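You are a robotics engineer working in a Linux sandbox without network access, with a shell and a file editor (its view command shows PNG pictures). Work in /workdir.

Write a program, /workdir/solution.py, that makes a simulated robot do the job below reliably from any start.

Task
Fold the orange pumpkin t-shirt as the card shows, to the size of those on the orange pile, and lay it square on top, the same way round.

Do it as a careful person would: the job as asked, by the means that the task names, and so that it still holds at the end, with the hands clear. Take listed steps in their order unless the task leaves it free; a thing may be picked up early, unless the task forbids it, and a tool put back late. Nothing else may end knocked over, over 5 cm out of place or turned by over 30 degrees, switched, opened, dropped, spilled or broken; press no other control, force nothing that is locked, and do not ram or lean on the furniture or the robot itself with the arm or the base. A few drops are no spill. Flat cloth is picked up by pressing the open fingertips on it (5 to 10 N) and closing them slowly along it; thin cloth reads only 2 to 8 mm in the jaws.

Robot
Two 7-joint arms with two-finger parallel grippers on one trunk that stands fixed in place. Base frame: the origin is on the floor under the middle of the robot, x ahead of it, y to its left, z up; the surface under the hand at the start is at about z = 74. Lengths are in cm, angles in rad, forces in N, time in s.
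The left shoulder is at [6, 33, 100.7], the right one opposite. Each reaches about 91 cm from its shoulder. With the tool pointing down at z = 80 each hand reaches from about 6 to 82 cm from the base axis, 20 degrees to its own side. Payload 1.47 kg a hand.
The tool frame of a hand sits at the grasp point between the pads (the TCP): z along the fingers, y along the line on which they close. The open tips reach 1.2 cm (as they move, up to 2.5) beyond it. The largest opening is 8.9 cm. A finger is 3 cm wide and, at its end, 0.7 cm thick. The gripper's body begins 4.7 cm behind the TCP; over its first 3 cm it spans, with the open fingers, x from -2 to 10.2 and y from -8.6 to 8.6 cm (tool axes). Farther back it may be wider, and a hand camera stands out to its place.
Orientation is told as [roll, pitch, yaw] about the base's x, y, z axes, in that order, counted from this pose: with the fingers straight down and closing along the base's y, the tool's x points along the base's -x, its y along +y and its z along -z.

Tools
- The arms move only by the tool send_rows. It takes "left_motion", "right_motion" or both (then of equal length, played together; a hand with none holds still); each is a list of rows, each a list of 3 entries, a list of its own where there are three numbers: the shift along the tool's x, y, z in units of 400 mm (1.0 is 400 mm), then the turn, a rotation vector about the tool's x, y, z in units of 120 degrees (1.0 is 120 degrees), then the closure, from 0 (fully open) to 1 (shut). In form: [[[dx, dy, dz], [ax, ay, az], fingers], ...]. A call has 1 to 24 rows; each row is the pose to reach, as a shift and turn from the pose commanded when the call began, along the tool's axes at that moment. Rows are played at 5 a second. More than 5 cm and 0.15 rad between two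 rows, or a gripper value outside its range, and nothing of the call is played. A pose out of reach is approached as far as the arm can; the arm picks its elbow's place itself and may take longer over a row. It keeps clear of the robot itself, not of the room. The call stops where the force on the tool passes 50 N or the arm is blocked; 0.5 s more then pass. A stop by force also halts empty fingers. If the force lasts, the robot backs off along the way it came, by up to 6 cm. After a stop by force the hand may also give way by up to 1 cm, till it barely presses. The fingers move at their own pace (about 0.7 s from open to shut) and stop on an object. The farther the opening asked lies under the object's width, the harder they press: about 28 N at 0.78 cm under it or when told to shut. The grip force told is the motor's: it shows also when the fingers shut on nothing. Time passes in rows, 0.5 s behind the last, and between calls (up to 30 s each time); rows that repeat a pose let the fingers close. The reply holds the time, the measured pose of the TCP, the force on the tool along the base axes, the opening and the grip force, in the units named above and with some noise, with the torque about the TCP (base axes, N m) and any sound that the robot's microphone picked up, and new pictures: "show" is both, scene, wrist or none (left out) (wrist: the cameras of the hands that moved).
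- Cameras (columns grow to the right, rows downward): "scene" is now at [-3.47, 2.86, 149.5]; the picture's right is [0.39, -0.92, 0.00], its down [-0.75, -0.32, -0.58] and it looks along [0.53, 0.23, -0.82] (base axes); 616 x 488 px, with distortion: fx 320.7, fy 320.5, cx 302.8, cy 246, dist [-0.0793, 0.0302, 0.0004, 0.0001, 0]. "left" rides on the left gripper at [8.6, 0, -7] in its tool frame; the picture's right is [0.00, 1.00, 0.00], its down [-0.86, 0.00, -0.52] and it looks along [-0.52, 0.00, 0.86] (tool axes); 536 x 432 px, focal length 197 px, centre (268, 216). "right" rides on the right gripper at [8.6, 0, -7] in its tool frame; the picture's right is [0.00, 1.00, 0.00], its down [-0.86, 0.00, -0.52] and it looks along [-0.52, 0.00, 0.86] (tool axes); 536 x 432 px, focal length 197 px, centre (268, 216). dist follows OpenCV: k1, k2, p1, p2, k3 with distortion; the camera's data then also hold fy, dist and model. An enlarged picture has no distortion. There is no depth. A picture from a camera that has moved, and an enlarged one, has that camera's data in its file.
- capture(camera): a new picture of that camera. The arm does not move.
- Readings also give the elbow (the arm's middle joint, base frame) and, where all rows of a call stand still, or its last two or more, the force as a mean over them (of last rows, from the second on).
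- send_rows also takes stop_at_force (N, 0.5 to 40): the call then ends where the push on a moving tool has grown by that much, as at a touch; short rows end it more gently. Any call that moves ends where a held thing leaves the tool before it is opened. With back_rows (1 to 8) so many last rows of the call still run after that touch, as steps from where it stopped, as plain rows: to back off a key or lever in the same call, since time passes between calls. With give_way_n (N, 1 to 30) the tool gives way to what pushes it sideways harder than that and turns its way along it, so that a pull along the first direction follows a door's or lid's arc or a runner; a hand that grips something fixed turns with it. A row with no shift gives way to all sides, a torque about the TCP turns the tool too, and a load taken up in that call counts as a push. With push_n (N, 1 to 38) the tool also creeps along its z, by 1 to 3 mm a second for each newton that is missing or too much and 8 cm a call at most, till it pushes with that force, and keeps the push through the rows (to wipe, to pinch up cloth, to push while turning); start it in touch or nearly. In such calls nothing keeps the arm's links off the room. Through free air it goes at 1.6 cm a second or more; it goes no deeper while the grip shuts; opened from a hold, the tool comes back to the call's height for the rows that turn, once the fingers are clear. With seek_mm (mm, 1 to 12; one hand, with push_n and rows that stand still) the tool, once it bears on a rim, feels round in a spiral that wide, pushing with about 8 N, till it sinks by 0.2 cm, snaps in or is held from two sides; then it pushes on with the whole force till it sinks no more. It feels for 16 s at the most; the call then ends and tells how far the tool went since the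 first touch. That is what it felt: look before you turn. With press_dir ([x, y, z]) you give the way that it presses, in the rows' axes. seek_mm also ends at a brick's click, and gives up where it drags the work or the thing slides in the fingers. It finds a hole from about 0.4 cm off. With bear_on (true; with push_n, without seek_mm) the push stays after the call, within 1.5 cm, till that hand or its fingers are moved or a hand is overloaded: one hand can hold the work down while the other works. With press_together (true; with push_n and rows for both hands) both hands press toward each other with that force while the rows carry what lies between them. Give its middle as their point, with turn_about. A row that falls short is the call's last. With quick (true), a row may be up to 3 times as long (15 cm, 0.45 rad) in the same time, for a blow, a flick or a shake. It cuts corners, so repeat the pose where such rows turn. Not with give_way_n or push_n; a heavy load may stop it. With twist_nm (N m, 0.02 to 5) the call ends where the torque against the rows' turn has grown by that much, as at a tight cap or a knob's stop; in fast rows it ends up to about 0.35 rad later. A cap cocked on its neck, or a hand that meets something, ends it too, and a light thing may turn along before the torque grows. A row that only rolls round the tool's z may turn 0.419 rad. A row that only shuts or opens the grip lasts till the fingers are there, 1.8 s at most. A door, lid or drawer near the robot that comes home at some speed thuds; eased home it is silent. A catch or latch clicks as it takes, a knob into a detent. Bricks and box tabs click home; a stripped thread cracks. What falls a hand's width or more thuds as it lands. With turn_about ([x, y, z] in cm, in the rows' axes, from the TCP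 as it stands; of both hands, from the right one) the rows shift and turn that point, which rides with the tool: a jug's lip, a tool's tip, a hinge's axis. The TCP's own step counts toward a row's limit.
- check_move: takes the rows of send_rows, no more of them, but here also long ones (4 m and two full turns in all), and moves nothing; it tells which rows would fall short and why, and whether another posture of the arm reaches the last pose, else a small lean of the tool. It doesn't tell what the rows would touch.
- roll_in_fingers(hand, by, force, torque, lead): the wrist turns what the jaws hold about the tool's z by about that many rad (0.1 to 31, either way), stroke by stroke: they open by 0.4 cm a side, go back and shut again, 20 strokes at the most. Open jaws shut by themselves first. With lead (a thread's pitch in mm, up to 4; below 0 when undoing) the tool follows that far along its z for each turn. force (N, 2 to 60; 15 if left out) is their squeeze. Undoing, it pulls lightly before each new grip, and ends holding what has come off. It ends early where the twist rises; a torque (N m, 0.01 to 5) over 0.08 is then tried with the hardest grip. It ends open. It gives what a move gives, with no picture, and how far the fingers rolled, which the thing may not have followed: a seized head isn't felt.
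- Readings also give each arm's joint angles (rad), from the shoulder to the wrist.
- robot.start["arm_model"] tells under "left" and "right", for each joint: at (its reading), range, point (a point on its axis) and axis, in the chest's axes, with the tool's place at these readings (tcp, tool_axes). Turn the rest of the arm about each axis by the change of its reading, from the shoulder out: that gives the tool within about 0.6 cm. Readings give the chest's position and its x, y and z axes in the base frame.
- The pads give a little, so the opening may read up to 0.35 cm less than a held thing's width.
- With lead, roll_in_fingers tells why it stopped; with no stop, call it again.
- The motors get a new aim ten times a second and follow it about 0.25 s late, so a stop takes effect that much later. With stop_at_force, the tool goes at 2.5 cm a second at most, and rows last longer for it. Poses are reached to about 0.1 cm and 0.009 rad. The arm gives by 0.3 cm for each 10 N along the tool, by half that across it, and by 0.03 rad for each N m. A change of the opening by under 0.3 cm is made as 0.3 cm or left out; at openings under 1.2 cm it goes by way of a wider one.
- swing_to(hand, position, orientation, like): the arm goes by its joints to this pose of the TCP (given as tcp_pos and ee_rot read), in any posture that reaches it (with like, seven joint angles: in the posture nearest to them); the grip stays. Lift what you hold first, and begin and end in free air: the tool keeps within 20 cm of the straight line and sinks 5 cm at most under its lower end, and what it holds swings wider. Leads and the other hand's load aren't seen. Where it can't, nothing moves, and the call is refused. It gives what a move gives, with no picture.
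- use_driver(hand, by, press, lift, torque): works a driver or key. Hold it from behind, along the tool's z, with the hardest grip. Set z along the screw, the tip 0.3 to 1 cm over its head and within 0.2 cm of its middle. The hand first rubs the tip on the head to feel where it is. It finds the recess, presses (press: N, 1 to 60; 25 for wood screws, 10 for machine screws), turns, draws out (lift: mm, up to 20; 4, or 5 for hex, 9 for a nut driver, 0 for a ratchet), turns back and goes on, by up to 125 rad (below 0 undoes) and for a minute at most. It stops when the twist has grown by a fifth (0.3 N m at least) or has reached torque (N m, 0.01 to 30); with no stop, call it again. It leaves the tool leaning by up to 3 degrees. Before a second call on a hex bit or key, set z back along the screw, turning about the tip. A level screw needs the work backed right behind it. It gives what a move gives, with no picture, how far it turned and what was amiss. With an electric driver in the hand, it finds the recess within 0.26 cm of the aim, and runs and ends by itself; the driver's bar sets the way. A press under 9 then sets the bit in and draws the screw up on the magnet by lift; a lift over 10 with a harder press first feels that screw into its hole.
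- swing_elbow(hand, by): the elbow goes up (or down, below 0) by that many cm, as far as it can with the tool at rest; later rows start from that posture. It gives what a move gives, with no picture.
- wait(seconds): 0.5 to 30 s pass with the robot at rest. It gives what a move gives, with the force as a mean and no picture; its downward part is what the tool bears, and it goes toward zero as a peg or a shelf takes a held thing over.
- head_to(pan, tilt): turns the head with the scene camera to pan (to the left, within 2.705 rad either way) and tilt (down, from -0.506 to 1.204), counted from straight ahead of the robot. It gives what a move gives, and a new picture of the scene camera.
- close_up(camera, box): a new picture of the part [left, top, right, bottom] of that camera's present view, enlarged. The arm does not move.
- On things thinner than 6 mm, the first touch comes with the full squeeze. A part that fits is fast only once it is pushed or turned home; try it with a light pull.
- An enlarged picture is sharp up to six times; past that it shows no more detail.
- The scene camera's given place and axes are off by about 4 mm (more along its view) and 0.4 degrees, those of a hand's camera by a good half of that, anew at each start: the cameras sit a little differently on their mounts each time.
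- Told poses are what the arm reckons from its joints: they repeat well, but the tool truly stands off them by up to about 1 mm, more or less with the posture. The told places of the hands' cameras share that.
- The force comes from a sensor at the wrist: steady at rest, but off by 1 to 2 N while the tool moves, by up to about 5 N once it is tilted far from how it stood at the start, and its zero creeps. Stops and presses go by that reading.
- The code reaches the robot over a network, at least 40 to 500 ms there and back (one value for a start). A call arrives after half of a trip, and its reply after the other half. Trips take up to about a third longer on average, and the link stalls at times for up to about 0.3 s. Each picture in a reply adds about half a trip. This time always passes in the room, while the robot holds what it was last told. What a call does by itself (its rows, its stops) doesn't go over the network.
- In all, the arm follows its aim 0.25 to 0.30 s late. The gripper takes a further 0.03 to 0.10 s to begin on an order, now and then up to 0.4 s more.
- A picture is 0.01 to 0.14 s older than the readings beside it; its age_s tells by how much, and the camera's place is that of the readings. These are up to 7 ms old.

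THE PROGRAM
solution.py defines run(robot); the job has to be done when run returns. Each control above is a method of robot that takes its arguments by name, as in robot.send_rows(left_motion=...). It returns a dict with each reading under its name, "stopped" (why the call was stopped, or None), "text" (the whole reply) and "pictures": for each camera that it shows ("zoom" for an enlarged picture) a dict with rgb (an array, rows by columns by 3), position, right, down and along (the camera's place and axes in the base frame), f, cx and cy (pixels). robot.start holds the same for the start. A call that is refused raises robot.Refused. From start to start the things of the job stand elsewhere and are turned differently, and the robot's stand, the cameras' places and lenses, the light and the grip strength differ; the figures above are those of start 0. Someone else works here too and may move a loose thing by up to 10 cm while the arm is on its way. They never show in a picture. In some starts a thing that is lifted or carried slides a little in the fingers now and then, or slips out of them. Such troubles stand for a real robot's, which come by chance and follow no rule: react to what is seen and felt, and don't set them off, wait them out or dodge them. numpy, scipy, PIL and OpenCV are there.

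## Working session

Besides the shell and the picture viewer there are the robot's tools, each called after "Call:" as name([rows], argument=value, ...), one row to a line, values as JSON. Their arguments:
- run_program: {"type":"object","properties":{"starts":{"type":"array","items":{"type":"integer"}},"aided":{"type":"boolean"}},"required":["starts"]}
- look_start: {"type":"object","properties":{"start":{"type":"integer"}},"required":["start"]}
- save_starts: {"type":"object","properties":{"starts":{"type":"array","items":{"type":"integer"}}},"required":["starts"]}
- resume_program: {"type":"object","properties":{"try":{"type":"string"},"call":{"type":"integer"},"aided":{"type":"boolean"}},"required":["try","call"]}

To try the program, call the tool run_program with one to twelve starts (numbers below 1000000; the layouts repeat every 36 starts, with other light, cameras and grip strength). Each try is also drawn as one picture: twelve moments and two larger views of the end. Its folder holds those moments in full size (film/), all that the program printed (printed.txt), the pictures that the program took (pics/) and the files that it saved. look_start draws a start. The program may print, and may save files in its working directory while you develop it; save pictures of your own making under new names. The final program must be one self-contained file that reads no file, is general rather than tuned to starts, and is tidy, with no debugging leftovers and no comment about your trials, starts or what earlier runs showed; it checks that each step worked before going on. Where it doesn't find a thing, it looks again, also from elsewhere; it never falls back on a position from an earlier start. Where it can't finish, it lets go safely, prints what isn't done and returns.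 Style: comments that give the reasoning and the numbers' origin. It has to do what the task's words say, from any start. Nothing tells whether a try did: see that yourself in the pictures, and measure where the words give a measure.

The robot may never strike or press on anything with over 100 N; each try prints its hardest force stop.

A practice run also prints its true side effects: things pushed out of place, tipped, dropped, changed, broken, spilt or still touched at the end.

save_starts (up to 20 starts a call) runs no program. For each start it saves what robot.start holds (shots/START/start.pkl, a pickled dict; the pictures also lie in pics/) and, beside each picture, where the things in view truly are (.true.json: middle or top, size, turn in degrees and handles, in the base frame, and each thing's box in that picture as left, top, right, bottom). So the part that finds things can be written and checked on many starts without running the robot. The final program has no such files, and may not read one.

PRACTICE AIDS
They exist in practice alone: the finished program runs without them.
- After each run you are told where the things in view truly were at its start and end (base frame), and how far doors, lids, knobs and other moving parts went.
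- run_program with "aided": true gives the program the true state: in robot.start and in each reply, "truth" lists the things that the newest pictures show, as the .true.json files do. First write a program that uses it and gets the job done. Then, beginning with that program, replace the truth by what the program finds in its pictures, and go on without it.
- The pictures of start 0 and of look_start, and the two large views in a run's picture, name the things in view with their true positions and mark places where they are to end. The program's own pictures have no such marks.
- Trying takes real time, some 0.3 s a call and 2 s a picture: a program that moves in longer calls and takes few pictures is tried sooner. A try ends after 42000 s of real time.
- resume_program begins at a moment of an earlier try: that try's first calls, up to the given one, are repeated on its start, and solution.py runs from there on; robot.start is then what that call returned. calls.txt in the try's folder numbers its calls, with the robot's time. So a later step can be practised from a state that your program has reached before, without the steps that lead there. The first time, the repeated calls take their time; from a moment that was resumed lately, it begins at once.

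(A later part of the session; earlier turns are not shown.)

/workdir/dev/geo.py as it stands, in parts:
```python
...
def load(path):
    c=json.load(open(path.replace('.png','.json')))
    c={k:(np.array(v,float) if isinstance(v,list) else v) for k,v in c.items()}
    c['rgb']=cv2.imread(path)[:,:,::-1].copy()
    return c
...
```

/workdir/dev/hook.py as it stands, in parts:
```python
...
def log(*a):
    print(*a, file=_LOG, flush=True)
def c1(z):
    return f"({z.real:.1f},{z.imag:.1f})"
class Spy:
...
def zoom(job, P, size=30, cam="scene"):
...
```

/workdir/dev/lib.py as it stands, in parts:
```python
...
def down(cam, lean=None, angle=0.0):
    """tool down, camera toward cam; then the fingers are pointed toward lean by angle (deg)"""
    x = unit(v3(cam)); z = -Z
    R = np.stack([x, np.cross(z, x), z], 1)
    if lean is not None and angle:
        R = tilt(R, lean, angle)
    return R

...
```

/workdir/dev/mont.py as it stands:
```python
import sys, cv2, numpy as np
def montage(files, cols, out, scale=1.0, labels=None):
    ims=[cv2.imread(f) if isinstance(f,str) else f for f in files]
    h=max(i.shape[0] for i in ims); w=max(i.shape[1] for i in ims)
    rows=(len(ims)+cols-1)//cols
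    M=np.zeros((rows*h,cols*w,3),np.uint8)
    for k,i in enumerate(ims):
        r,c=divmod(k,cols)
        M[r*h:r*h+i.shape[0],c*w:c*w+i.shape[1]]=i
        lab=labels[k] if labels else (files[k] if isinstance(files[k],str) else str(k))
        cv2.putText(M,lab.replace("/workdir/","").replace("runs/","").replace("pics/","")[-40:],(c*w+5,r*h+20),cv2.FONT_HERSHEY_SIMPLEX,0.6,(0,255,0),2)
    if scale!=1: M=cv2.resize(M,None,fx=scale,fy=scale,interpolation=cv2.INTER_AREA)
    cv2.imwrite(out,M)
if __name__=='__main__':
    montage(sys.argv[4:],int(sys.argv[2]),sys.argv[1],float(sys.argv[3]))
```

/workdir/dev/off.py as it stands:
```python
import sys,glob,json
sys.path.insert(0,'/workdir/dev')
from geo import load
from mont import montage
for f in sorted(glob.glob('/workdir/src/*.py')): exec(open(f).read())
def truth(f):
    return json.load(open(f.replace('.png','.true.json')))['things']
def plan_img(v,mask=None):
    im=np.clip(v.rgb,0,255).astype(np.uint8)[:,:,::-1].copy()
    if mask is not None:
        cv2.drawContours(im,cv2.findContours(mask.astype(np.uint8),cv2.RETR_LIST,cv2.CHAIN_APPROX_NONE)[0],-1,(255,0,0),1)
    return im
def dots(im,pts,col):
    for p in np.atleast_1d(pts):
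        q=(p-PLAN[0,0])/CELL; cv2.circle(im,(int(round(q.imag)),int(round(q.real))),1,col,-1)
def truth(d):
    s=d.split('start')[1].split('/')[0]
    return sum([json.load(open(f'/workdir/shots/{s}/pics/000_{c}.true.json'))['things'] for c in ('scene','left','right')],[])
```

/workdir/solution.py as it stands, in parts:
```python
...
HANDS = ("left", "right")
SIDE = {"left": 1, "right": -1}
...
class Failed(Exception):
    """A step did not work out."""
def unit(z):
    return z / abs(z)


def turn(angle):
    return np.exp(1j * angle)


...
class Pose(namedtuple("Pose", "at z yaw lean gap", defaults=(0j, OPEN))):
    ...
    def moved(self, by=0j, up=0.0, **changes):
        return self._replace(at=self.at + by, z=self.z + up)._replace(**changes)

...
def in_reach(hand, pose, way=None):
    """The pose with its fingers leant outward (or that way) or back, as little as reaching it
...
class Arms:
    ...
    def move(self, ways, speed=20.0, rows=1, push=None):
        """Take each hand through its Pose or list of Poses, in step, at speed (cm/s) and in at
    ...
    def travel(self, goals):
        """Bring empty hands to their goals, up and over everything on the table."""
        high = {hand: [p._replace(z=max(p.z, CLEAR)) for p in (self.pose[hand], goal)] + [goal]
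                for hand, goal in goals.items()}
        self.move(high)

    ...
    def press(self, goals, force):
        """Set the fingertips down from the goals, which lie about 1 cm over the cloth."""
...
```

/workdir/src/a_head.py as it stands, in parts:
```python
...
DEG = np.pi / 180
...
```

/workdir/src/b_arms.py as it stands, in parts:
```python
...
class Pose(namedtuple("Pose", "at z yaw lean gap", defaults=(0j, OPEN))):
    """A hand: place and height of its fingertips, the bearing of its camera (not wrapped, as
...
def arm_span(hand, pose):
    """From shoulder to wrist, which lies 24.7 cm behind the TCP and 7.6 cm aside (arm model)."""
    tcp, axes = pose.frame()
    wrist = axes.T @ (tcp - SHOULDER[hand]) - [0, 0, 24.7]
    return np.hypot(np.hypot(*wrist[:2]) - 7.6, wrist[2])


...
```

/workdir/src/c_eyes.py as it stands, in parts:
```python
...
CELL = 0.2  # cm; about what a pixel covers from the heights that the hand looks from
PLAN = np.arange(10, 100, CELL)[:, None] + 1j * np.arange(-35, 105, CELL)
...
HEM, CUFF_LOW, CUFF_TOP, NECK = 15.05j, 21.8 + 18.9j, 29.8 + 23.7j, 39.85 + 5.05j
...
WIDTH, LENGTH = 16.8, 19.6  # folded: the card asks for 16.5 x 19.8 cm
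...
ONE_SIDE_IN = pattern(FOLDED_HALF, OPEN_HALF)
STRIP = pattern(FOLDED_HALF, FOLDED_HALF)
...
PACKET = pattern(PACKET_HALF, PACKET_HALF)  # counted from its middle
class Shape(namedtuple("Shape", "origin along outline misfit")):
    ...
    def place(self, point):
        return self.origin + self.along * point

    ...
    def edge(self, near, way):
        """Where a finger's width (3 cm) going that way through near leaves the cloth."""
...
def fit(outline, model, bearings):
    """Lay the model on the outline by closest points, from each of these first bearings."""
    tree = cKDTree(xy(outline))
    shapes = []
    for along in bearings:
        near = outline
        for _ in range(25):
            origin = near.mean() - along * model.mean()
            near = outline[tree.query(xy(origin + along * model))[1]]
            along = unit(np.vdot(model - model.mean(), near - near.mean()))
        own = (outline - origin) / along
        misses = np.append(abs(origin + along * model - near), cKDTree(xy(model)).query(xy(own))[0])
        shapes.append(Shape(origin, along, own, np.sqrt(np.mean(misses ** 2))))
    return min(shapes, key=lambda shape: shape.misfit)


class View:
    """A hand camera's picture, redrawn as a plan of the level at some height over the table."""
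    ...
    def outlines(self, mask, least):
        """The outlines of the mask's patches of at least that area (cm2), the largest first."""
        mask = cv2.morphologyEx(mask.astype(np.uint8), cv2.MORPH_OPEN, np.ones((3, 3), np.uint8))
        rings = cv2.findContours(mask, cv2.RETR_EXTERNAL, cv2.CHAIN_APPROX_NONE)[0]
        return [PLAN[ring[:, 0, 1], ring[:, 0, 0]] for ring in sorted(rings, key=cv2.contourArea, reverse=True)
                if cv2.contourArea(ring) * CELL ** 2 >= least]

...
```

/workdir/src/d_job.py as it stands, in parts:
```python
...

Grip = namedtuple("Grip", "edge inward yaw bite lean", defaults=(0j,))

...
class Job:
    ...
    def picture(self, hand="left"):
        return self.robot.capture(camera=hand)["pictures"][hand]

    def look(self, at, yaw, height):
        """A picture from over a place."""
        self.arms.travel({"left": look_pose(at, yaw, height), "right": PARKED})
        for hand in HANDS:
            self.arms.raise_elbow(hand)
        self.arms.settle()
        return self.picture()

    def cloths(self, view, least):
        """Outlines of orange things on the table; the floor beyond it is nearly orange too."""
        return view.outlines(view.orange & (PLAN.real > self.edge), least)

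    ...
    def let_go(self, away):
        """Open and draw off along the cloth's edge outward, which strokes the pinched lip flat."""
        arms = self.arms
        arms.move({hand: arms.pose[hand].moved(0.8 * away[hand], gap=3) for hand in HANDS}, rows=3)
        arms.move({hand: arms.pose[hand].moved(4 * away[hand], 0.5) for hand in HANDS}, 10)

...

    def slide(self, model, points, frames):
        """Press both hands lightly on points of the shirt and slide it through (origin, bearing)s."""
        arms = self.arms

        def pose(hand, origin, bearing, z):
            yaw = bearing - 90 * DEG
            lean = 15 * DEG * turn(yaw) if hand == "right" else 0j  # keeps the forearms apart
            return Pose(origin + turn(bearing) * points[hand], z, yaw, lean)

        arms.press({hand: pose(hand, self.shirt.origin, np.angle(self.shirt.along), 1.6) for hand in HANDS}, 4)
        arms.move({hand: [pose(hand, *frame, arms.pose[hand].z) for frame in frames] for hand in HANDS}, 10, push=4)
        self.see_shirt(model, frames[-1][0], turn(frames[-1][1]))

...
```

View /tmp/a.png

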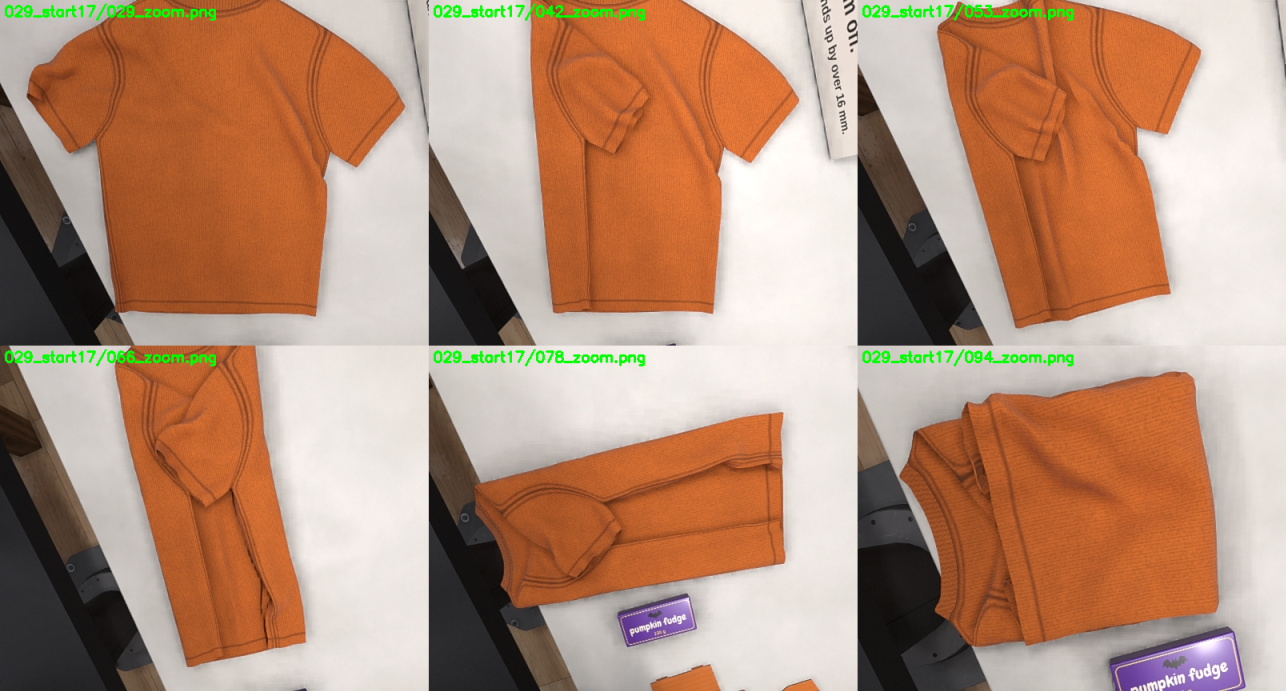

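```bash
cd /workdir; for r in 022 023 024 025; do echo $r; ls runs/${r}_start0/pics | grep png | tr '\n' ' '; echo; done; python3 - <<'E'
import json
for t in json.load(open('shots/17/pics/000_scene.true.json'))['things']+json.load(open('shots/17/pics/000_left.true.json'))['things']:
    if 'shirt' in t['name'] or 'card' in t['name']: print(t)
E
tail -c 1500 runs/024_start0/printed.txt; tail -c 1500 runs/025_start0/printed.txt
```

```text
022
000_left.png 000_right.png 000_scene.png 005_left.png 031_left.png 
023
120_left.png 128_left.png 129_scene.png 130_zoom.png 
024
134_scene.png 135_zoom.png 137_zoom.png 138_right.png 139_left.png 141_right.png 144_right.png 146_right.png 152_zoom.png 156_zoom.png 159_zoom.png 161_zoom.png 162_zoom.png 
025
094_zoom.png 098_zoom.png 100_zoom.png 104_zoom.png 109_zoom.png 111_zoom.png 
{'name': 'orange pumpkin t-shirt', 'centre': [47.2, 30.2, 74.2], 'corners': [[58.2, 7.6, 74.3], [56.4, 53.6, 74.3], [26.1, 44.4, 74.2], [27.3, 14.4, 74.2]], 'top_z': 74.9, 'own_corners': [[26.1, 44.4, 74.2], [27.3, 14.4, 74.2], [58.2, 7.6, 74.3], [56.4, 53.6, 74.3]], 'lies_open': 1.0, 'neck': [65.2, 30.9, 74.2], 'box': [256, 159, 413, 290]}
{'name': 'folded pumpkin t-shirt', 'centre': [40.9, 64.5, 77.0], 'size': [18.0, 19.9, 2.0], 'yaw': -85.0, 'tilt': 0, 'foot_top_z': [76.0, 78.1], 'box': [208, 145, 253, 196]}
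{'name': 'folded pumpkin t-shirt', 'centre': [40.4, 63.9, 75.0], 'size': [18.0, 19.9, 2.0], 'yaw': -88.0, 'tilt': 0, 'foot_top_z': [73.7, 76.2], 'box': [228, 167, 254, 192]}
{'name': 'orange pumpkin t-shirt', 'centre': [47.2, 30.2, 74.2], 'corners': [[58.2, 7.6, 74.3], [56.4, 53.6, 74.3], [26.1, 44.4, 74.2], [27.3, 14.4, 74.2]], 'top_z': 74.9, 'own_corners': [[26.1, 44.4, 74.2], [27.3, 14.4, 74.2], [58.2, 7.6, 74.3], [56.4, 53.6, 74.3]], 'lies_open': 1.0, 'neck': [65.2, 30.9, 74.2], 'box': [9, 2, 294, 245]}
{'name': 'folded pumpkin t-shirt', 'centre': [40.9, 64.5, 77.0], 'size': [18.0, 19.9, 2.0], 'yaw': -85.0, 'tilt': 0, 'foot_top_z': [76.0, 78.1], 'box': [310, 48, 437, 187]}
{'name': 'folded pumpkin t-shirt', 'centre': [40.4, 63.9, 75.0], 'size': [18.0, 19.9, 2.0], 'yaw': -88.0, 'tilt': 0, 'foot_top_z': [73.7, 76.2], 'box': [303, 48, 399, 173]}
[35.48, 32.99, 86.13] cmd [43.2  17.54 99.36] F [-0.4, 0.4, 0.4] gap 3.87 0.1 q [0.185, -0.735, -0.864, 3.149, -1.716, 0.086, 2.566]
    right [34.5, 14.89, 85.0] cmd [34.5  14.88 85.  ] F [0.2, -0.4, 0.3] gap 2.99 0.0 q [2.302, 0.709, -1.162, 2.251, 0.094, 0.229, 2.587]
    TEXT left hand out of reach, approached as far as the arm can: row 1 (row 1: the arm would meet the robot's body; short by 3.1 cm and 0.105 rad)
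    truth  [43.2, 26.8, 79.7] 82.9 [[50.5, 35.3, 78.0], [48.4, 20.9, 78.5], [45.5, 30.1, 78.6], [46.9, 24.8, 79.4]] [54.0, 26.8, 76.4] 0.3
[off left] t=197.3 wall=323 stop=None
    left [35.48, 32.99, 86.13] cmd [50.2  17.54 99.36] F [0.0, 0.4, 0.3] gap 8.84 0.0 q [0.185, -0.735, -0.864, 3.149, -1.716, 0.086, 2.566]
    right [34.5, 14.88, 85.0] cmd [34.5  14.88 85.  ] F [0.3, -0.4, 0.3] gap 2.99 0.1 q [2.302, 0.709, -1.162, 2.251, 0.094, 0.229, 2.587]
    TEXT left hand out of reach, approached as far as the arm can: row 1 (row 1: the arm would meet the robot's body; short by 3.6 cm and 0.105 rad)
[off left] t=199.5 wall=325 stop=None
    left [35.48, 32.99, 86.13] cmd [36.2  17.54 99.36] F [0.1, 0.4, 0.1] gap 8.84 0.0 q [0.185, -0.735, -0.864, 3.149, -1.716, 0.086, 2.566]
    right [34.5, 14.89, 85.0] cmd [34.5  14.88 85.  ] F [0.1, -0.3, 0.2] gap 2.99 0.1 q [2.302, 0.709, -1.162, 2.251, 0.094, 0.229, 2.587]
    TEXT left hand out of reach, approached as far as the arm can: row 1 (row 1: joint 4 at its end (1 is at the shoulder); short by 2.9 cm and 0.105 rad)
, 0.883]
    truth  [48.2, 16.3, 74.7] 76.9 [[46.2, -4.3, 75.2], [39.7, -0.1, 75.3], [55.9, 24.0, 75.4], [49.3, 23.8, 75.9]] [54.2, 32.6, 74.2] 0.52
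[press] t=128.3 wall=50 stop=None
    left [36.67, 3.91, 76.78] cmd [36.67  3.91 76.78] F [-3.9, 2.3, 20.4] gap 0.0 22.3
    right [36.22, -20.48, 83.54] cmd [ 36.27 -20.44  83.55] F [-0.1, -0.2, 0.0] gap 8.69 0.1
[off left] t=129.3 wall=57 stop=None
    left [36.24, 4.11, 79.65] cmd [36.47  4.   80.52] F [0.3, 0.4, 0.1] gap 0.0 22.5 q [-0.97, -0.965, 1.665, 2.332, 1.161, 1.11, 1.213]
    right [36.24, -20.48, 83.53] cmd [ 36.27 -20.44  83.55] F [-0.1, -0.3, 0.3] gap 8.69 0.0 q [0.136, -0.305, -0.03, 2.892, 1.304, 0.668, 0.885]
    truth  [48.2, 16.3, 74.7] 76.9 [[46.1, -4.3, 75.2], [39.7, -0.1, 75.2], [55.9, 24.0, 75.4], [49.3, 23.8, 75.9]] [54.2, 32.6, 74.2] 0.52
[press] t=132.6 wall=75 stop=None
    left [37.61, 6.56, 76.79] cmd [37.61  6.56 76.79] F [-4.2, 1.8, 20.4] gap 0.0 22.3
    right [36.21, -20.48, 83.54] cmd [ 36.27 -20.44  83.55] F [-0.2, -0.4, 0.1] gap 8.69 0.0
[off left] t=133.7 wall=81 stop=None
    left [37.14, 6.72, 79.68] cmd [37.36  6.65 80.52] F [0.1, 0.3, -0.3] gap 0.0 23.2 q [-0.995, -0.942, 1.653, 2.372, 1.143, 1.086, 1.157]
    right [36.24, -20.48, 83.53] cmd [ 36.27 -20.44  83.55] F [-0.2, -0.3, 0.4] gap 8.69 0.1 q [0.136, -0.305, -0.03, 2.892, 1.304, 0.668, 0.885]
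    truth  [48.2, 16.3, 74.7] 76.9 [[46.1, -4.3, 75.2], [39.6, -0.1, 75.3], [55.9, 24.0, 75.4], [49.3, 23.8, 75.9]] [54.2, 32.6, 74.2] 0.52
```

```bash
cd /workdir; P=runs/024_start0/pics; python3 dev/mont.py /tmp/a.png 4 0.62 runs/023_start0/pics/120_left.png runs/023_start0/pics/128_left.png runs/023_start0/pics/130_zoom.png $P/135_zoom.png $P/137_zoom.png $P/138_right.png $P/144_right.png $P/152_zoom.png $P/156_zoom.png $P/159_zoom.png $P/161_zoom.png $P/162_zoom.png; cat dev/top.py | head -80
```

```text
import sys,glob
sys.path.insert(0,'/workdir/dev')
from geo import *; from mont import montage
# top.py run x0 x1 y0 y1 scale z cols [names]
R=sorted(glob.glob('/workdir/runs/'+sys.argv[1]+'*'))[-1]
x0,x1,y0,y1,s,z=map(float,sys.argv[2:8]); cols=int(sys.argv[8])
fs=[f for f in sorted(glob.glob(R+'/pics/*.png')) if '/000_' not in f]
if sys.argv[9:]: fs=[fs[int(i)] for i in sys.argv[9:]]
montage([ortho(load(f),z,x0,x1,y0,y1,s) for f in fs],cols,'/tmp/b.png',labels=fs)
```

View /tmp/a.png

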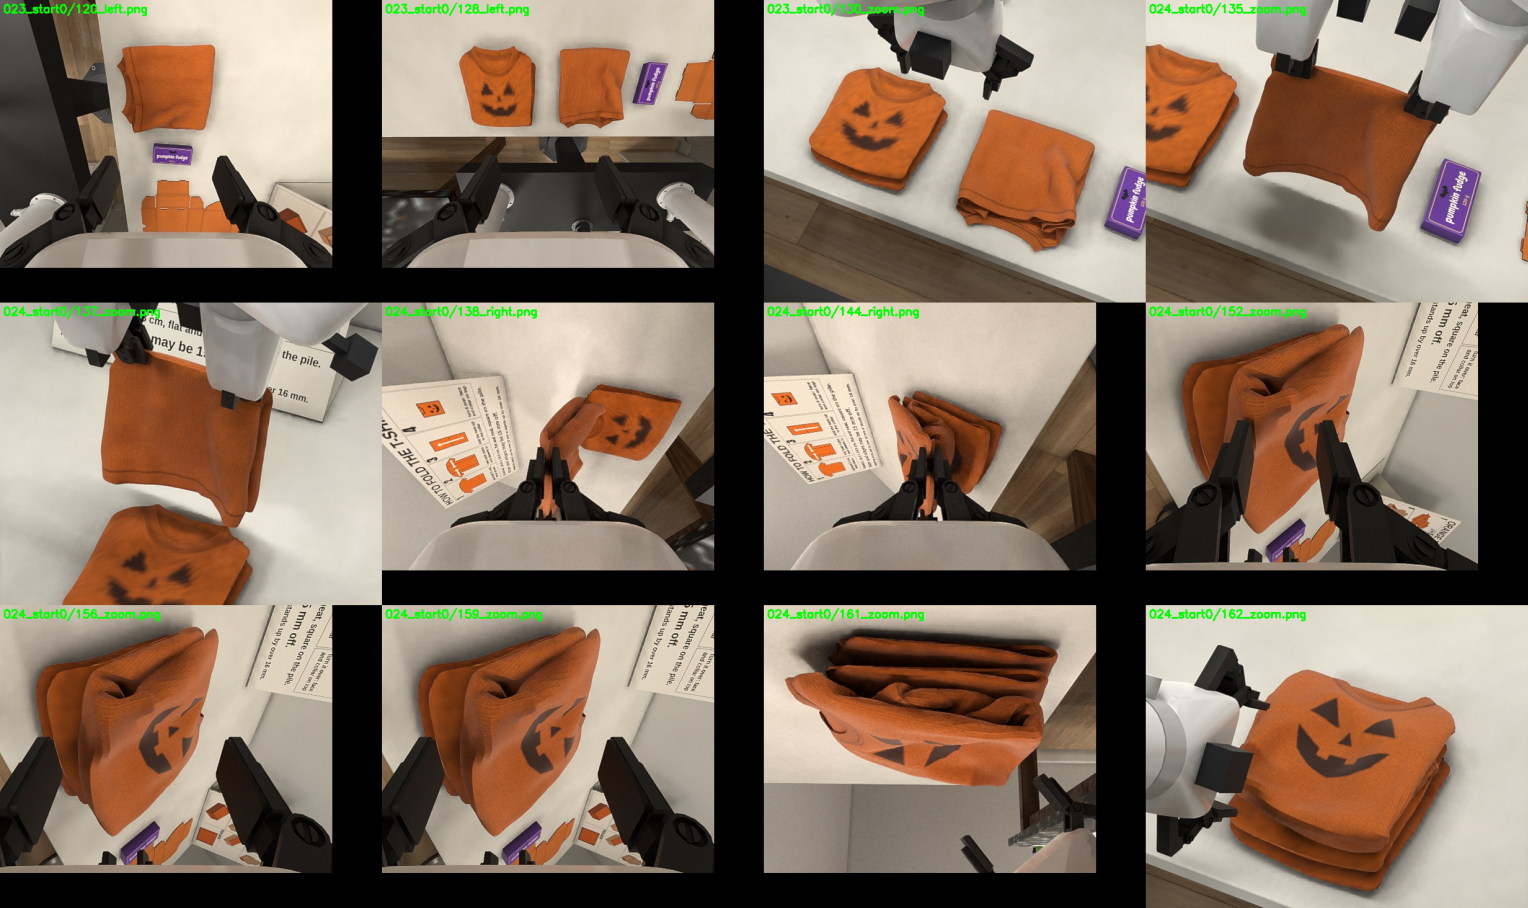

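```bash
cd /workdir; cat > /tmp/r.py <<'E'
exec(open('dev/off.py').read())
def rng(hand,at,z,yaw,base=0j):
    ok=[a for a in range(-30,80) if 16<=arm_span(hand,Pose(at,z,yaw,base+a*DEG,0))<=63]
    return (ok[0],ok[-1]) if ok else None
for y in (22,27,32,36.5):
    print('pile y',y)
    for x,z in ((60,25),(57,25),(57,22),(53,18),(48,13),(43,8),(40,6.5),(38,6.5)):
        print('  ',x,z,'R',rng('right',complex(x,y-6),z,-np.pi/2,4j*DEG),'R12',rng('right',complex(x,y-6),z,-np.pi/2,12j*DEG),'L',rng('left',complex(x,y+6),z,np.pi/2,-4j*DEG))
E
python3 /tmp/r.py; ls runs/026_start1/pics runs/028_start1/pics; tail -5 runs/028_start{1,3,5,10,17,19}/calls.txt | cut -c1-90
```

```text
pile y 22
   60 25 R (17, 79) R12 (9, 79) L (-22, 79)
   57 25 R (11, 79) R12 (3, 79) L (-28, 79)
   57 22 R (8, 79) R12 (0, 79) L (-30, 79)
   53 18 R (-3, 79) R12 (-11, 79) L (-30, 79)
   48 13 R (-18, 79) R12 (-26, 79) L (-30, 79)
   43 8 R (-30, 79) R12 (-30, 79) L (-30, 33)
   40 6.5 R (-30, 79) R12 (-30, 79) L (-30, 24)
   38 6.5 R (-30, 79) R12 (-30, 79) L (-30, 20)
pile y 27
   60 25 R (27, 79) R12 (19, 79) L (-22, 79)
   57 25 R (21, 79) R12 (13, 79) L (-28, 79)
   57 22 R (18, 79) R12 (10, 79) L (-30, 79)
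   53 18 R (7, 79) R12 (-2, 79) L (-30, 79)
   48 13 R (-7, 79) R12 (-16, 79) L (-30, 79)
   43 8 R (-20, 79) R12 (-30, 79) L (-30, 32)
   40 6.5 R (-28, 79) R12 (-30, 79) L (-30, 24)
   38 6.5 R (-30, 79) R12 (-30, 79) L (-30, 19)
pile y 32
   60 25 R (41, 79) R12 (31, 79) L (-21, 79)
   57 25 R (35, 79) R12 (24, 79) L (-28, 79)
   57 22 R (32, 79) R12 (21, 79) L (-30, 79)
   53 18 R (20, 79) R12 (10, 79) L (-30, 79)
   48 13 R (6, 79) R12 (-5, 79) L (-30, 79)
   43 8 R (-7, 79) R12 (-18, 79) L (-30, 35)
   40 6.5 R (-14, 79) R12 (-25, 79) L (-30, 26)
   38 6.5 R (-18, 79) R12 (-30, 79) L (-30, 21)
pile y 36.5
   60 25 R (60, 79) R12 (46, 79) L (-19, 79)
   57 25 R (52, 79) R12 (38, 79) L (-26, 79)
   57 22 R (49, 79) R12 (35, 79) L (-29, 79)
   53 18 R (36, 79) R12 (23, 79) L (-30, 79)
   48 13 R (21, 79) R12 (8, 79) L (-30, 79)
   43 8 R (8, 79) R12 (-5, 79) L (-30, 40)
   40 6.5 R (1, 79) R12 (-12, 79) L (-30, 31)
   38 6.5 R (-3, 79) R12 (-17, 79) L (-30, 26)
runs/026_start1/pics:
000_left.json
000_left.png
000_right.json
000_right.png
000_scene.json
000_scene.png
006_left.json
006_left.png

runs/028_start1/pics:
000_left.json
000_left.png
000_right.json
000_right.png
000_scene.json
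000_scene.png
006_left.json
006_left.png
013_zoom.json
013_zoom.png
022_left.json
022_left.png
023_zoom.json
023_zoom.pngtail: option used in invalid context -- 5
```

```bash
cd /workdir; cat > /tmp/p.py <<'E'
exec(open('dev/off.py').read())
ims=[]
for f,c in (('runs/023_start0/pics/128_left.png',None),)+tuple((f,None) for f in sorted(glob.glob('runs/026_start*/pics/006_left.png'))[:5]):
    p=load(f); v=View(p,4.0)
    os_=[o for o in v.outlines(v.orange&(PLAN.real>30),200)]
    o=max(os_,key=lambda o:o.mean().imag)
    c=o.mean(); q=(c-PLAN[0,0])/CELL
    im=plan_img(v); dots(im,o[::4],(255,0,0))
    ink=v.ink(o); 
    for z in ink:
        k=(z-PLAN[0,0])/CELL; im[int(round(k.real)),int(round(k.imag))]=(0,255,0)
    r,cc=int(q.real),int(q.imag)
    ims.append(cv2.resize(im[r-70:r+70,cc-70:cc+70][::-1,::-1],None,fx=3,fy=3))
    print(f,c,p['position'],len(ink)*.04, ink.mean()-c)
montage(ims,3,'/tmp/a.png')
E
python3 /tmp/p.py
```

```text
runs/023_start0/pics/128_left.png (42.812418300653476+25.885620915033545j) [ 42.97  14.19 109.97] 8.8 (-3.4615092097444915+0.6580154486036918j)
runs/026_start1/pics/006_left.png (50.96656151419544+68.50157728706772j) [ 52.03  30.02 128.95] 11.68 (-3.3357395963873557+1.492943260878988j)
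runs/026_start10/pics/006_left.png (42.9065830721002+74.0789968652053j) [ 52.03  30.07 128.94] 5.76 (-4.120471960989185+1.7682253570184798j)
runs/026_start13/pics/006_left.png (51.24180064308667+64.52861736334546j) [ 52.05  30.03 128.87] 4.96 (-4.225671610828741+1.12460844310759j)
runs/026_start17/pics/006_left.png (40.82057877813493+63.18778135048371j) [ 52.01  29.98 129.  ] 9.6 (-3.9780787781350284+0.7763853161843528j)
runs/026_start19/pics/006_left.png (63.46178343949026+66.43375796178489j) [ 51.99  30.1  128.96] 16.88 (-2.6361910224288323+1.2629245026715523j)
```

View /tmp/a.png

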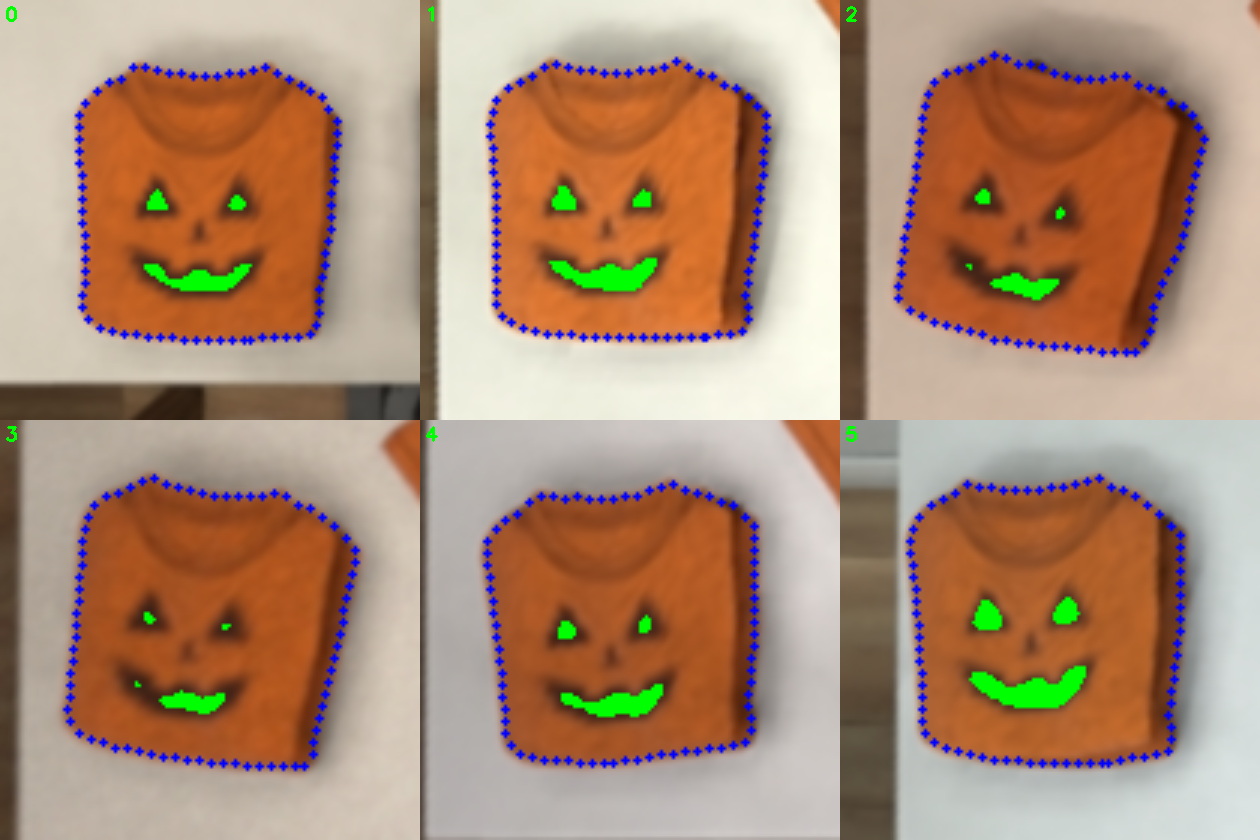

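```bash
cd /workdir; python3 - <<'E'
import re
s=open('src/d_job.py').read()
i=s.index('    def slide(self')
s=s[:i]+'''    def slide(self, model, points, facing, frames):
        """Press both hands lightly on points of the shirt and slide it through (origin, bearing)s.
        The open fingers stand across the shirt, where they hold its flaps down."""
        arms = self.arms

        def pose(hand, origin, bearing, z):
            return Pose(origin + turn(bearing) * points[hand], z, bearing + facing)

        arms.press({hand: pose(hand, self.shirt.origin, np.angle(self.shirt.along), 1.2) for hand in HANDS}, 4)
        arms.move({hand: [pose(hand, *frame, arms.pose[hand].z) for frame in frames] for hand in HANDS}, 10, push=4)
        self.see_shirt(model, frames[-1][0], turn(frames[-1][1]))

    def draw_near(self):
        """Bring the far sleeve away from the card, so that the hand has room over it. The fingers
        stand by the leading edge: cloth that is drawn stays smooth, cloth that is pushed rucks."""
        self.slide(ONE_SIDE_IN, {"left": 32 + 2.3j, "right": 7 + 2.3j}, 0,
                   [(complex(self.edge + 11.5, self.limit + 8.5), 84 * DEG)])

    def turn_strip(self):
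        """Swing the hem away from the robot, keeping the collar end on the table."""
        self.slide(STRIP, {"left": 31, "right": 6}, -np.pi, [
            (complex(self.edge - 36 * np.cos(bearing) + 12 * np.sin(bearing), self.limit + 8.5 - 4 * np.cos(bearing)),
             bearing) for bearing in np.linspace(100, 180, 5) * DEG])

    def end_grips(self, near, bite, scoop=0):
        """Both hands, back to back, on the end of the shirt that lies away from the robot."""
        shirt = self.shirt
        ahead = -shirt.along
        return {hand: Grip(shirt.place(shirt.edge(near - 1j * SPACING * side, -1)), shirt.along,
                           np.angle(ahead) + side * 90 * DEG, bite, -ahead * (scoop + 1j * side * SPLAY))
                for hand, side in SIDE.items()}

    def fold_hem(self):
        """Draw the strip straight and wholly onto the table, then bring the hem up to the collar."""
        arms, shirt = self.arms, self.shirt
        self.pinch(self.end_grips(0, 2.4))
        start = dict(arms.pose)
        pull, radius = 5.0, V["radius"]

        def station(angle):
            return {hand: pose.moved(shirt.along * (radius * (1 - np.cos(angle)) - pull),
                                     z=1.5 + 1.7 * angle / np.pi + 0.85 * radius * np.sin(angle),
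                                     lean=pose.lean - shirt.along * 15 * DEG * (1 - angle / np.pi))
                    for hand, pose in start.items()}

        self.carry([station(angle * DEG) for angle in range(0, 91, 10)], 14)
        self.carry([station(angle * DEG) for angle in range(100, 181, 10)], 14)
        self.let_go({hand: shirt.along for hand in HANDS})
        self.see_shirt(PACKET, shirt.place(NECK.real - LENGTH / 2 - pull), shirt.along)

    def see_pile(self, near, height):
        """Look straight down on the pile, so that its sides add nothing to its outline."""
        for rise in (0, 0, 18, 0):
            view = View(self.look(near, 0, 40 + rise), height)
            printed = [o for o in self.cloths(view, 200) if len(view.ink(o)) * CELL ** 2 > 3]
            if printed:
                outline = min(printed, key=lambda o: abs(o.mean() - near))
                # The print lies toward the fold, away from the collar.
                pile = fit(outline, PACKET, [unit(outline.mean() - view.ink(outline).mean())])
                if abs(pile.origin - near) < 5 and pile.misfit < 1.5:
                    return pile
                near = pile.origin
        raise Failed("the pile is not to be seen")

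    def fetch_pile(self, near):
        """Slide the pile beside the folded shirt, where both hands reach it."""
        arms = self.arms
        home = self.see_pile(near, PILE_TOP)
        goal = complex(np.clip(home.origin.real, 48, 50), self.shirt.place(self.shirt.outline).imag.max() + 11.5)
        arms.press({"left": Pose(home.origin, PILE_TOP + 1.2, np.angle(home.along))}, 3)
        arms.move({"left": arms.pose["left"]._replace(at=goal, yaw=0)}, 10, push=3)
        return home, self.see_pile(goal, PILE_TOP)

    def lay_on(self, pile):
        """Lift the folded shirt by its fold till it hangs, and lay it on the pile, collar first."""
        arms, shirt = self.arms, self.shirt
        self.pinch(self.end_grips(-LENGTH / 2, V["bite"], V["scoop"] * DEG))
        self.carry([{hand: arms.pose[hand].moved(shirt.along * back, z=z) for hand in HANDS}
                    for back, z in ((0.5, 4), (4, 11), (10, 17), (12, 21), (8, PILE_TOP + 22))], 14)

        def both(u, z, lean):
            poses = {hand: Pose(pile.place(u + 1j * SPACING * side), PILE_TOP + z,
                                np.angle(pile.along) + side * 90 * DEG, pile.along * (lean * DEG - 1j * side * SPLAY), 0)
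                     for hand, side in SIDE.items()}
            # Both hands lean alike, and only round the fold's own line, or they would wring it.
            more = in_reach("right", poses["right"], pile.along).lean - poses["right"].lean
            return {hand: pose._replace(lean=pose.lean + more) for hand, pose in poses.items()}

        self.carry([both(10.5, 22, 20), both(10.5, 17.5, 20)], 12)
        self.carry([both(2, 10.5, 22), both(-4, 4.5, 24), both(V["end"], 2.4, 24)], 9)
        arms.move({hand: arms.pose[hand].moved(-2.0 * pile.along, 0.8, gap=5) for hand in HANDS}, rows=4)
        arms.move({hand: arms.pose[hand].moved(-2.0 * pile.along, 5, lean=0j) for hand in HANDS}, 10)

    def push_home(self, pile, home):
        """Push the pile back by its lowest shirt. The open fingers make a fence that steers it,
        as long as it goes the way that the fence faces."""
        arms = self.arms
        third = 1j * abs(home.origin - pile.origin) / 3
        a, b, c, d = pile.origin, pile.place(third), home.place(-third), home.origin

        def fence(origin, along, back=0.0):
            return Pose(origin - along * (0.4 + 1j * (V["side"] + back)), 0.9, np.angle(1j * along), 1j * along * 24 * DEG)

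        arms.travel({"left": fence(pile.origin, pile.along, 4)})
        arms.move({"left": fence(pile.origin, pile.along)}, 5)
        arms.move({"left": [fence((1 - t) ** 3 * a + 3 * t * (1 - t) * ((1 - t) * b + t * c) + t ** 3 * d,
                                  unit((1 - t) ** 2 * (b - a) + 2 * t * (1 - t) * (c - b) + t ** 2 * (d - c)))
                            for t in np.arange(1, 25) / 24]}, 12)
        arms.move({"left": fence(home.origin, home.along, 4)}, 10)
'''
s=s.replace('''Grip = namedtuple''','''SPACING = 6.0  # hands back to back stand this far to either side of the middle: each is 3.75 cm thick
SPLAY = 4 * DEG  # and they lean apart, for the wrists are thicker
PILE_TOP = 4.0

Grip = namedtuple''')
open('src/d_job.py','w').write(s)
E
sed -i 's/for _ in range(25):/for _ in range(40):/' src/c_eyes.py
cat > dev/devjob.py <<'E'
class Dev(Job):
    def see_shirt(self, model, origin, along):
        v = Job.see_shirt(self, model, origin, along)
        s = self.shirt; o = s.outline
        log("SEEN", c1(s.origin), f"{np.angle(s.along)/DEG:.1f} off {c1((s.origin-origin)/along)} misfit {s.misfit:.2f} u {o.real.min():.1f}..{o.real.max():.1f} v {o.imag.min():.1f}..{o.imag.max():.1f}")
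        m = s.place(model.mean()); zoom(self, [m.real, m.imag, 74], 26 if model is PACKET else 48, "left")
        return v
    def see_pile(self, near, height):
        s = Job.see_pile(self, near, height); o = s.outline
        log("SEEN PILE", c1(s.origin), f"{np.angle(s.along)/DEG:.1f} off {c1(s.origin-near)} misfit {s.misfit:.2f} u {o.real.min():.1f}..{o.real.max():.1f} v {o.imag.min():.1f}..{o.imag.max():.1f}")
        if height > PILE_TOP:
            m = s.origin; zoom(self, [m.real, m.imag, 79], 26, "left")
        return s
E
cat > dev/mk.sh <<'E'
#!/bin/bash
cd /workdir; cat src/*.py dev/hook.py dev/devjob.py dev/$1.py > solution.py; python3 -m py_compile solution.py
E
cat > dev/t_res.py <<'E'
V = dict(radius=15.7, bite=3.1, scoop=12, end=-8.3, side=9.3)
class Dev2(Dev):
    def carry(self, stations, speed):
        Job.carry(self, stations, speed); self.picture("right")
    def pinch(self, grips):
        Job.pinch(self, grips); self.picture("right")
def run(robot):
    import os; log(os.getcwd(), os.cpu_count())
    robot = Spy(robot)
    job = Dev2(robot)
    job.edge, job.limit = 24.6, -10.0
    try:
        job.see_shirt(PACKET, 34.8 + 1.5j, turn(170 * DEG))
        home, pile = job.fetch_pile(42 + 64j)
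        job.lay_on(pile)
        job.see_pile(pile.origin, PILE_TOP + 1.5)
        zoom(job, [pile.origin.real, pile.origin.imag, 78], 28)
        job.push_home(pile, home)
        job.see_pile(home.origin, PILE_TOP + 1.5)
    except Failed as e: print(e); log(_tb.format_exc())
E
dev/mk.sh t_res; tail -3 runs/029_start17/calls.txt
```

```text
70 146.9 s wait
71 147.0 s capture
72 147.3 s close_up
```

Call:
resume_program(try="029_start17", call=92, aided=true)

```text
refused: call: 1 to 72 in that try
```

Call:
resume_program(try="029_start17", call=70, aided=true)

```text
start 17: the program ran to its end; ended at 259 s after 56 calls; force stops 0; side effects: costume pile tipped; costume pile on the floor; costume tee on the floor; costume pile was pushed out of place; costume pile was pushed out of place; picture: runs/030_start17/film.png
truly, at the start (base frame, cm): orange pumpkin t-shirt middle [47.2, 30.2, 74.2], its own corners (two of the hem, then the upper outer ends) [[26.1, 44.4, 74.2], [27.3, 14.4, 74.2], [58.2, 7.6, 74.3], [56.4, 53.6, 74.3]], the middle of its top edge [65.2, 30.9, 74.2], 100% lying open; folded pumpkin t-shirt middle [40.9, 64.5, 77.0], turned -85.0 degrees; folded pumpkin t-shirt middle [40.4, 63.9, 75.0], turned -88.0 degrees; fudge bar middle [39.5, -12.5, 75.1], turned -4.0 degrees; orange treat box left inner wall middle [40.0, -24.2, 74.1], turned to 0.0 degrees (shut 90.0, open 0.0); orange treat box left wall top middle [40.0, -26.9, 74.1], turned to 0.0 degrees (shut 90.0, open 0.0)
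truly, at the end (base frame, cm): orange pumpkin t-shirt middle [59.6, 111.7, 1.4], its own corners (two of the hem, then the upper outer ends) [[63.4, 101.1, 0.4], [59.1, 116.0, 3.2], [66.0, 112.4, 1.1], [58.8, 116.8, 2.7]], the middle of its top edge [69.4, 119.1, 0.2], 32% lying open; orange treat box left inner wall middle [40.0, -24.2, 74.1], turned to 0.0 degrees (shut 90.0, open 0.0); orange treat box left wall top middle [40.0, -26.9, 74.1], turned to 0.0 degrees (shut 90.0, open 0.0); orange treat box left front ear middle [32.4, -30.3, 74.1], turned to -0.0 degrees (shut 90.0, open 0.0); orange treat box left outer wall middle [40.0, -29.7, 74.1], turned to -0.0 degrees (shut 90.0, open 0.0); fudge bar middle [39.5, -12.5, 75.1], turned -4.0 degrees; orange treat box left back ear middle [47.6, -30.3, 74.1], turned to 0.0 degrees (shut 90.0, open 0.0); orange treat box front wall middle [32.3, -41.0, 74.1], turned to 0.0 degrees (shut 90.0, open 0.0); orange treat box middle [40.0, -41.0, 74.1], turned -90.0 degrees; orange treat box back wall middle [47.7, -41.0, 74.1], turned to -0.0 degrees (shut 90.0, open 0.0); orange treat box left lid wing middle [55.4, -31.6, 74.1], turned to 0.0 degrees (shut 90.0, open 0.0); orange treat box lid middle [55.2, -41.0, 74.1], turned to -0.0 degrees (shut 90.0, open 0.0); orange treat box right front ear middle [32.4, -51.8, 74.1], turned to -0.0 degrees (shut 90.0, open 0.0); orange treat box right outer wall middle [40.0, -52.3, 74.1], turned to -0.0 degrees (shut 90.0, open 0.0); orange treat box right back ear middle [47.6, -51.8, 74.1], turned to 0.0 degrees (shut 90.0, open 0.0); orange treat box tuck flap middle [62.4, -41.0, 74.1], turned to -0.0 degrees (shut 90.0, open 0.0)
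truly, parts that move: orange treat box left inner wall turns from 90 (shut) to 0 (open) degrees: 0 at the start, 0 to 0 on the way, 0 at the end; orange treat box left wall top turns from 90 (shut) to 0 (open) degrees: 0 at the start, 0 to 0 on the way, 0 at the end; orange treat box left front ear turns from 90 (shut) to 0 (open) degrees: -0 at the start, -0 to -0 on the way, -0 at the end; orange treat box left outer wall turns from 90 (shut) to 0 (open) degrees: -0 at the start, -0 to -0 on the way, -0 at the end; orange treat box left back ear turns from 90 (shut) to 0 (open) degrees: 0 at the start, 0 to 0 on the way, 0 at the end; orange treat box front wall turns from 90 (shut) to 0 (open) degrees: 0 at the start, 0 to 0 on the way, 0 at the end; orange treat box back wall turns from 90 (shut) to 0 (open) degrees: -0 at the start, -0 to -0 on the way, -0 at the end; orange treat box left lid wing turns from 90 (shut) to 0 (open) degrees: 0 at the start, 0 to 0 on the way, 0 at the end
```

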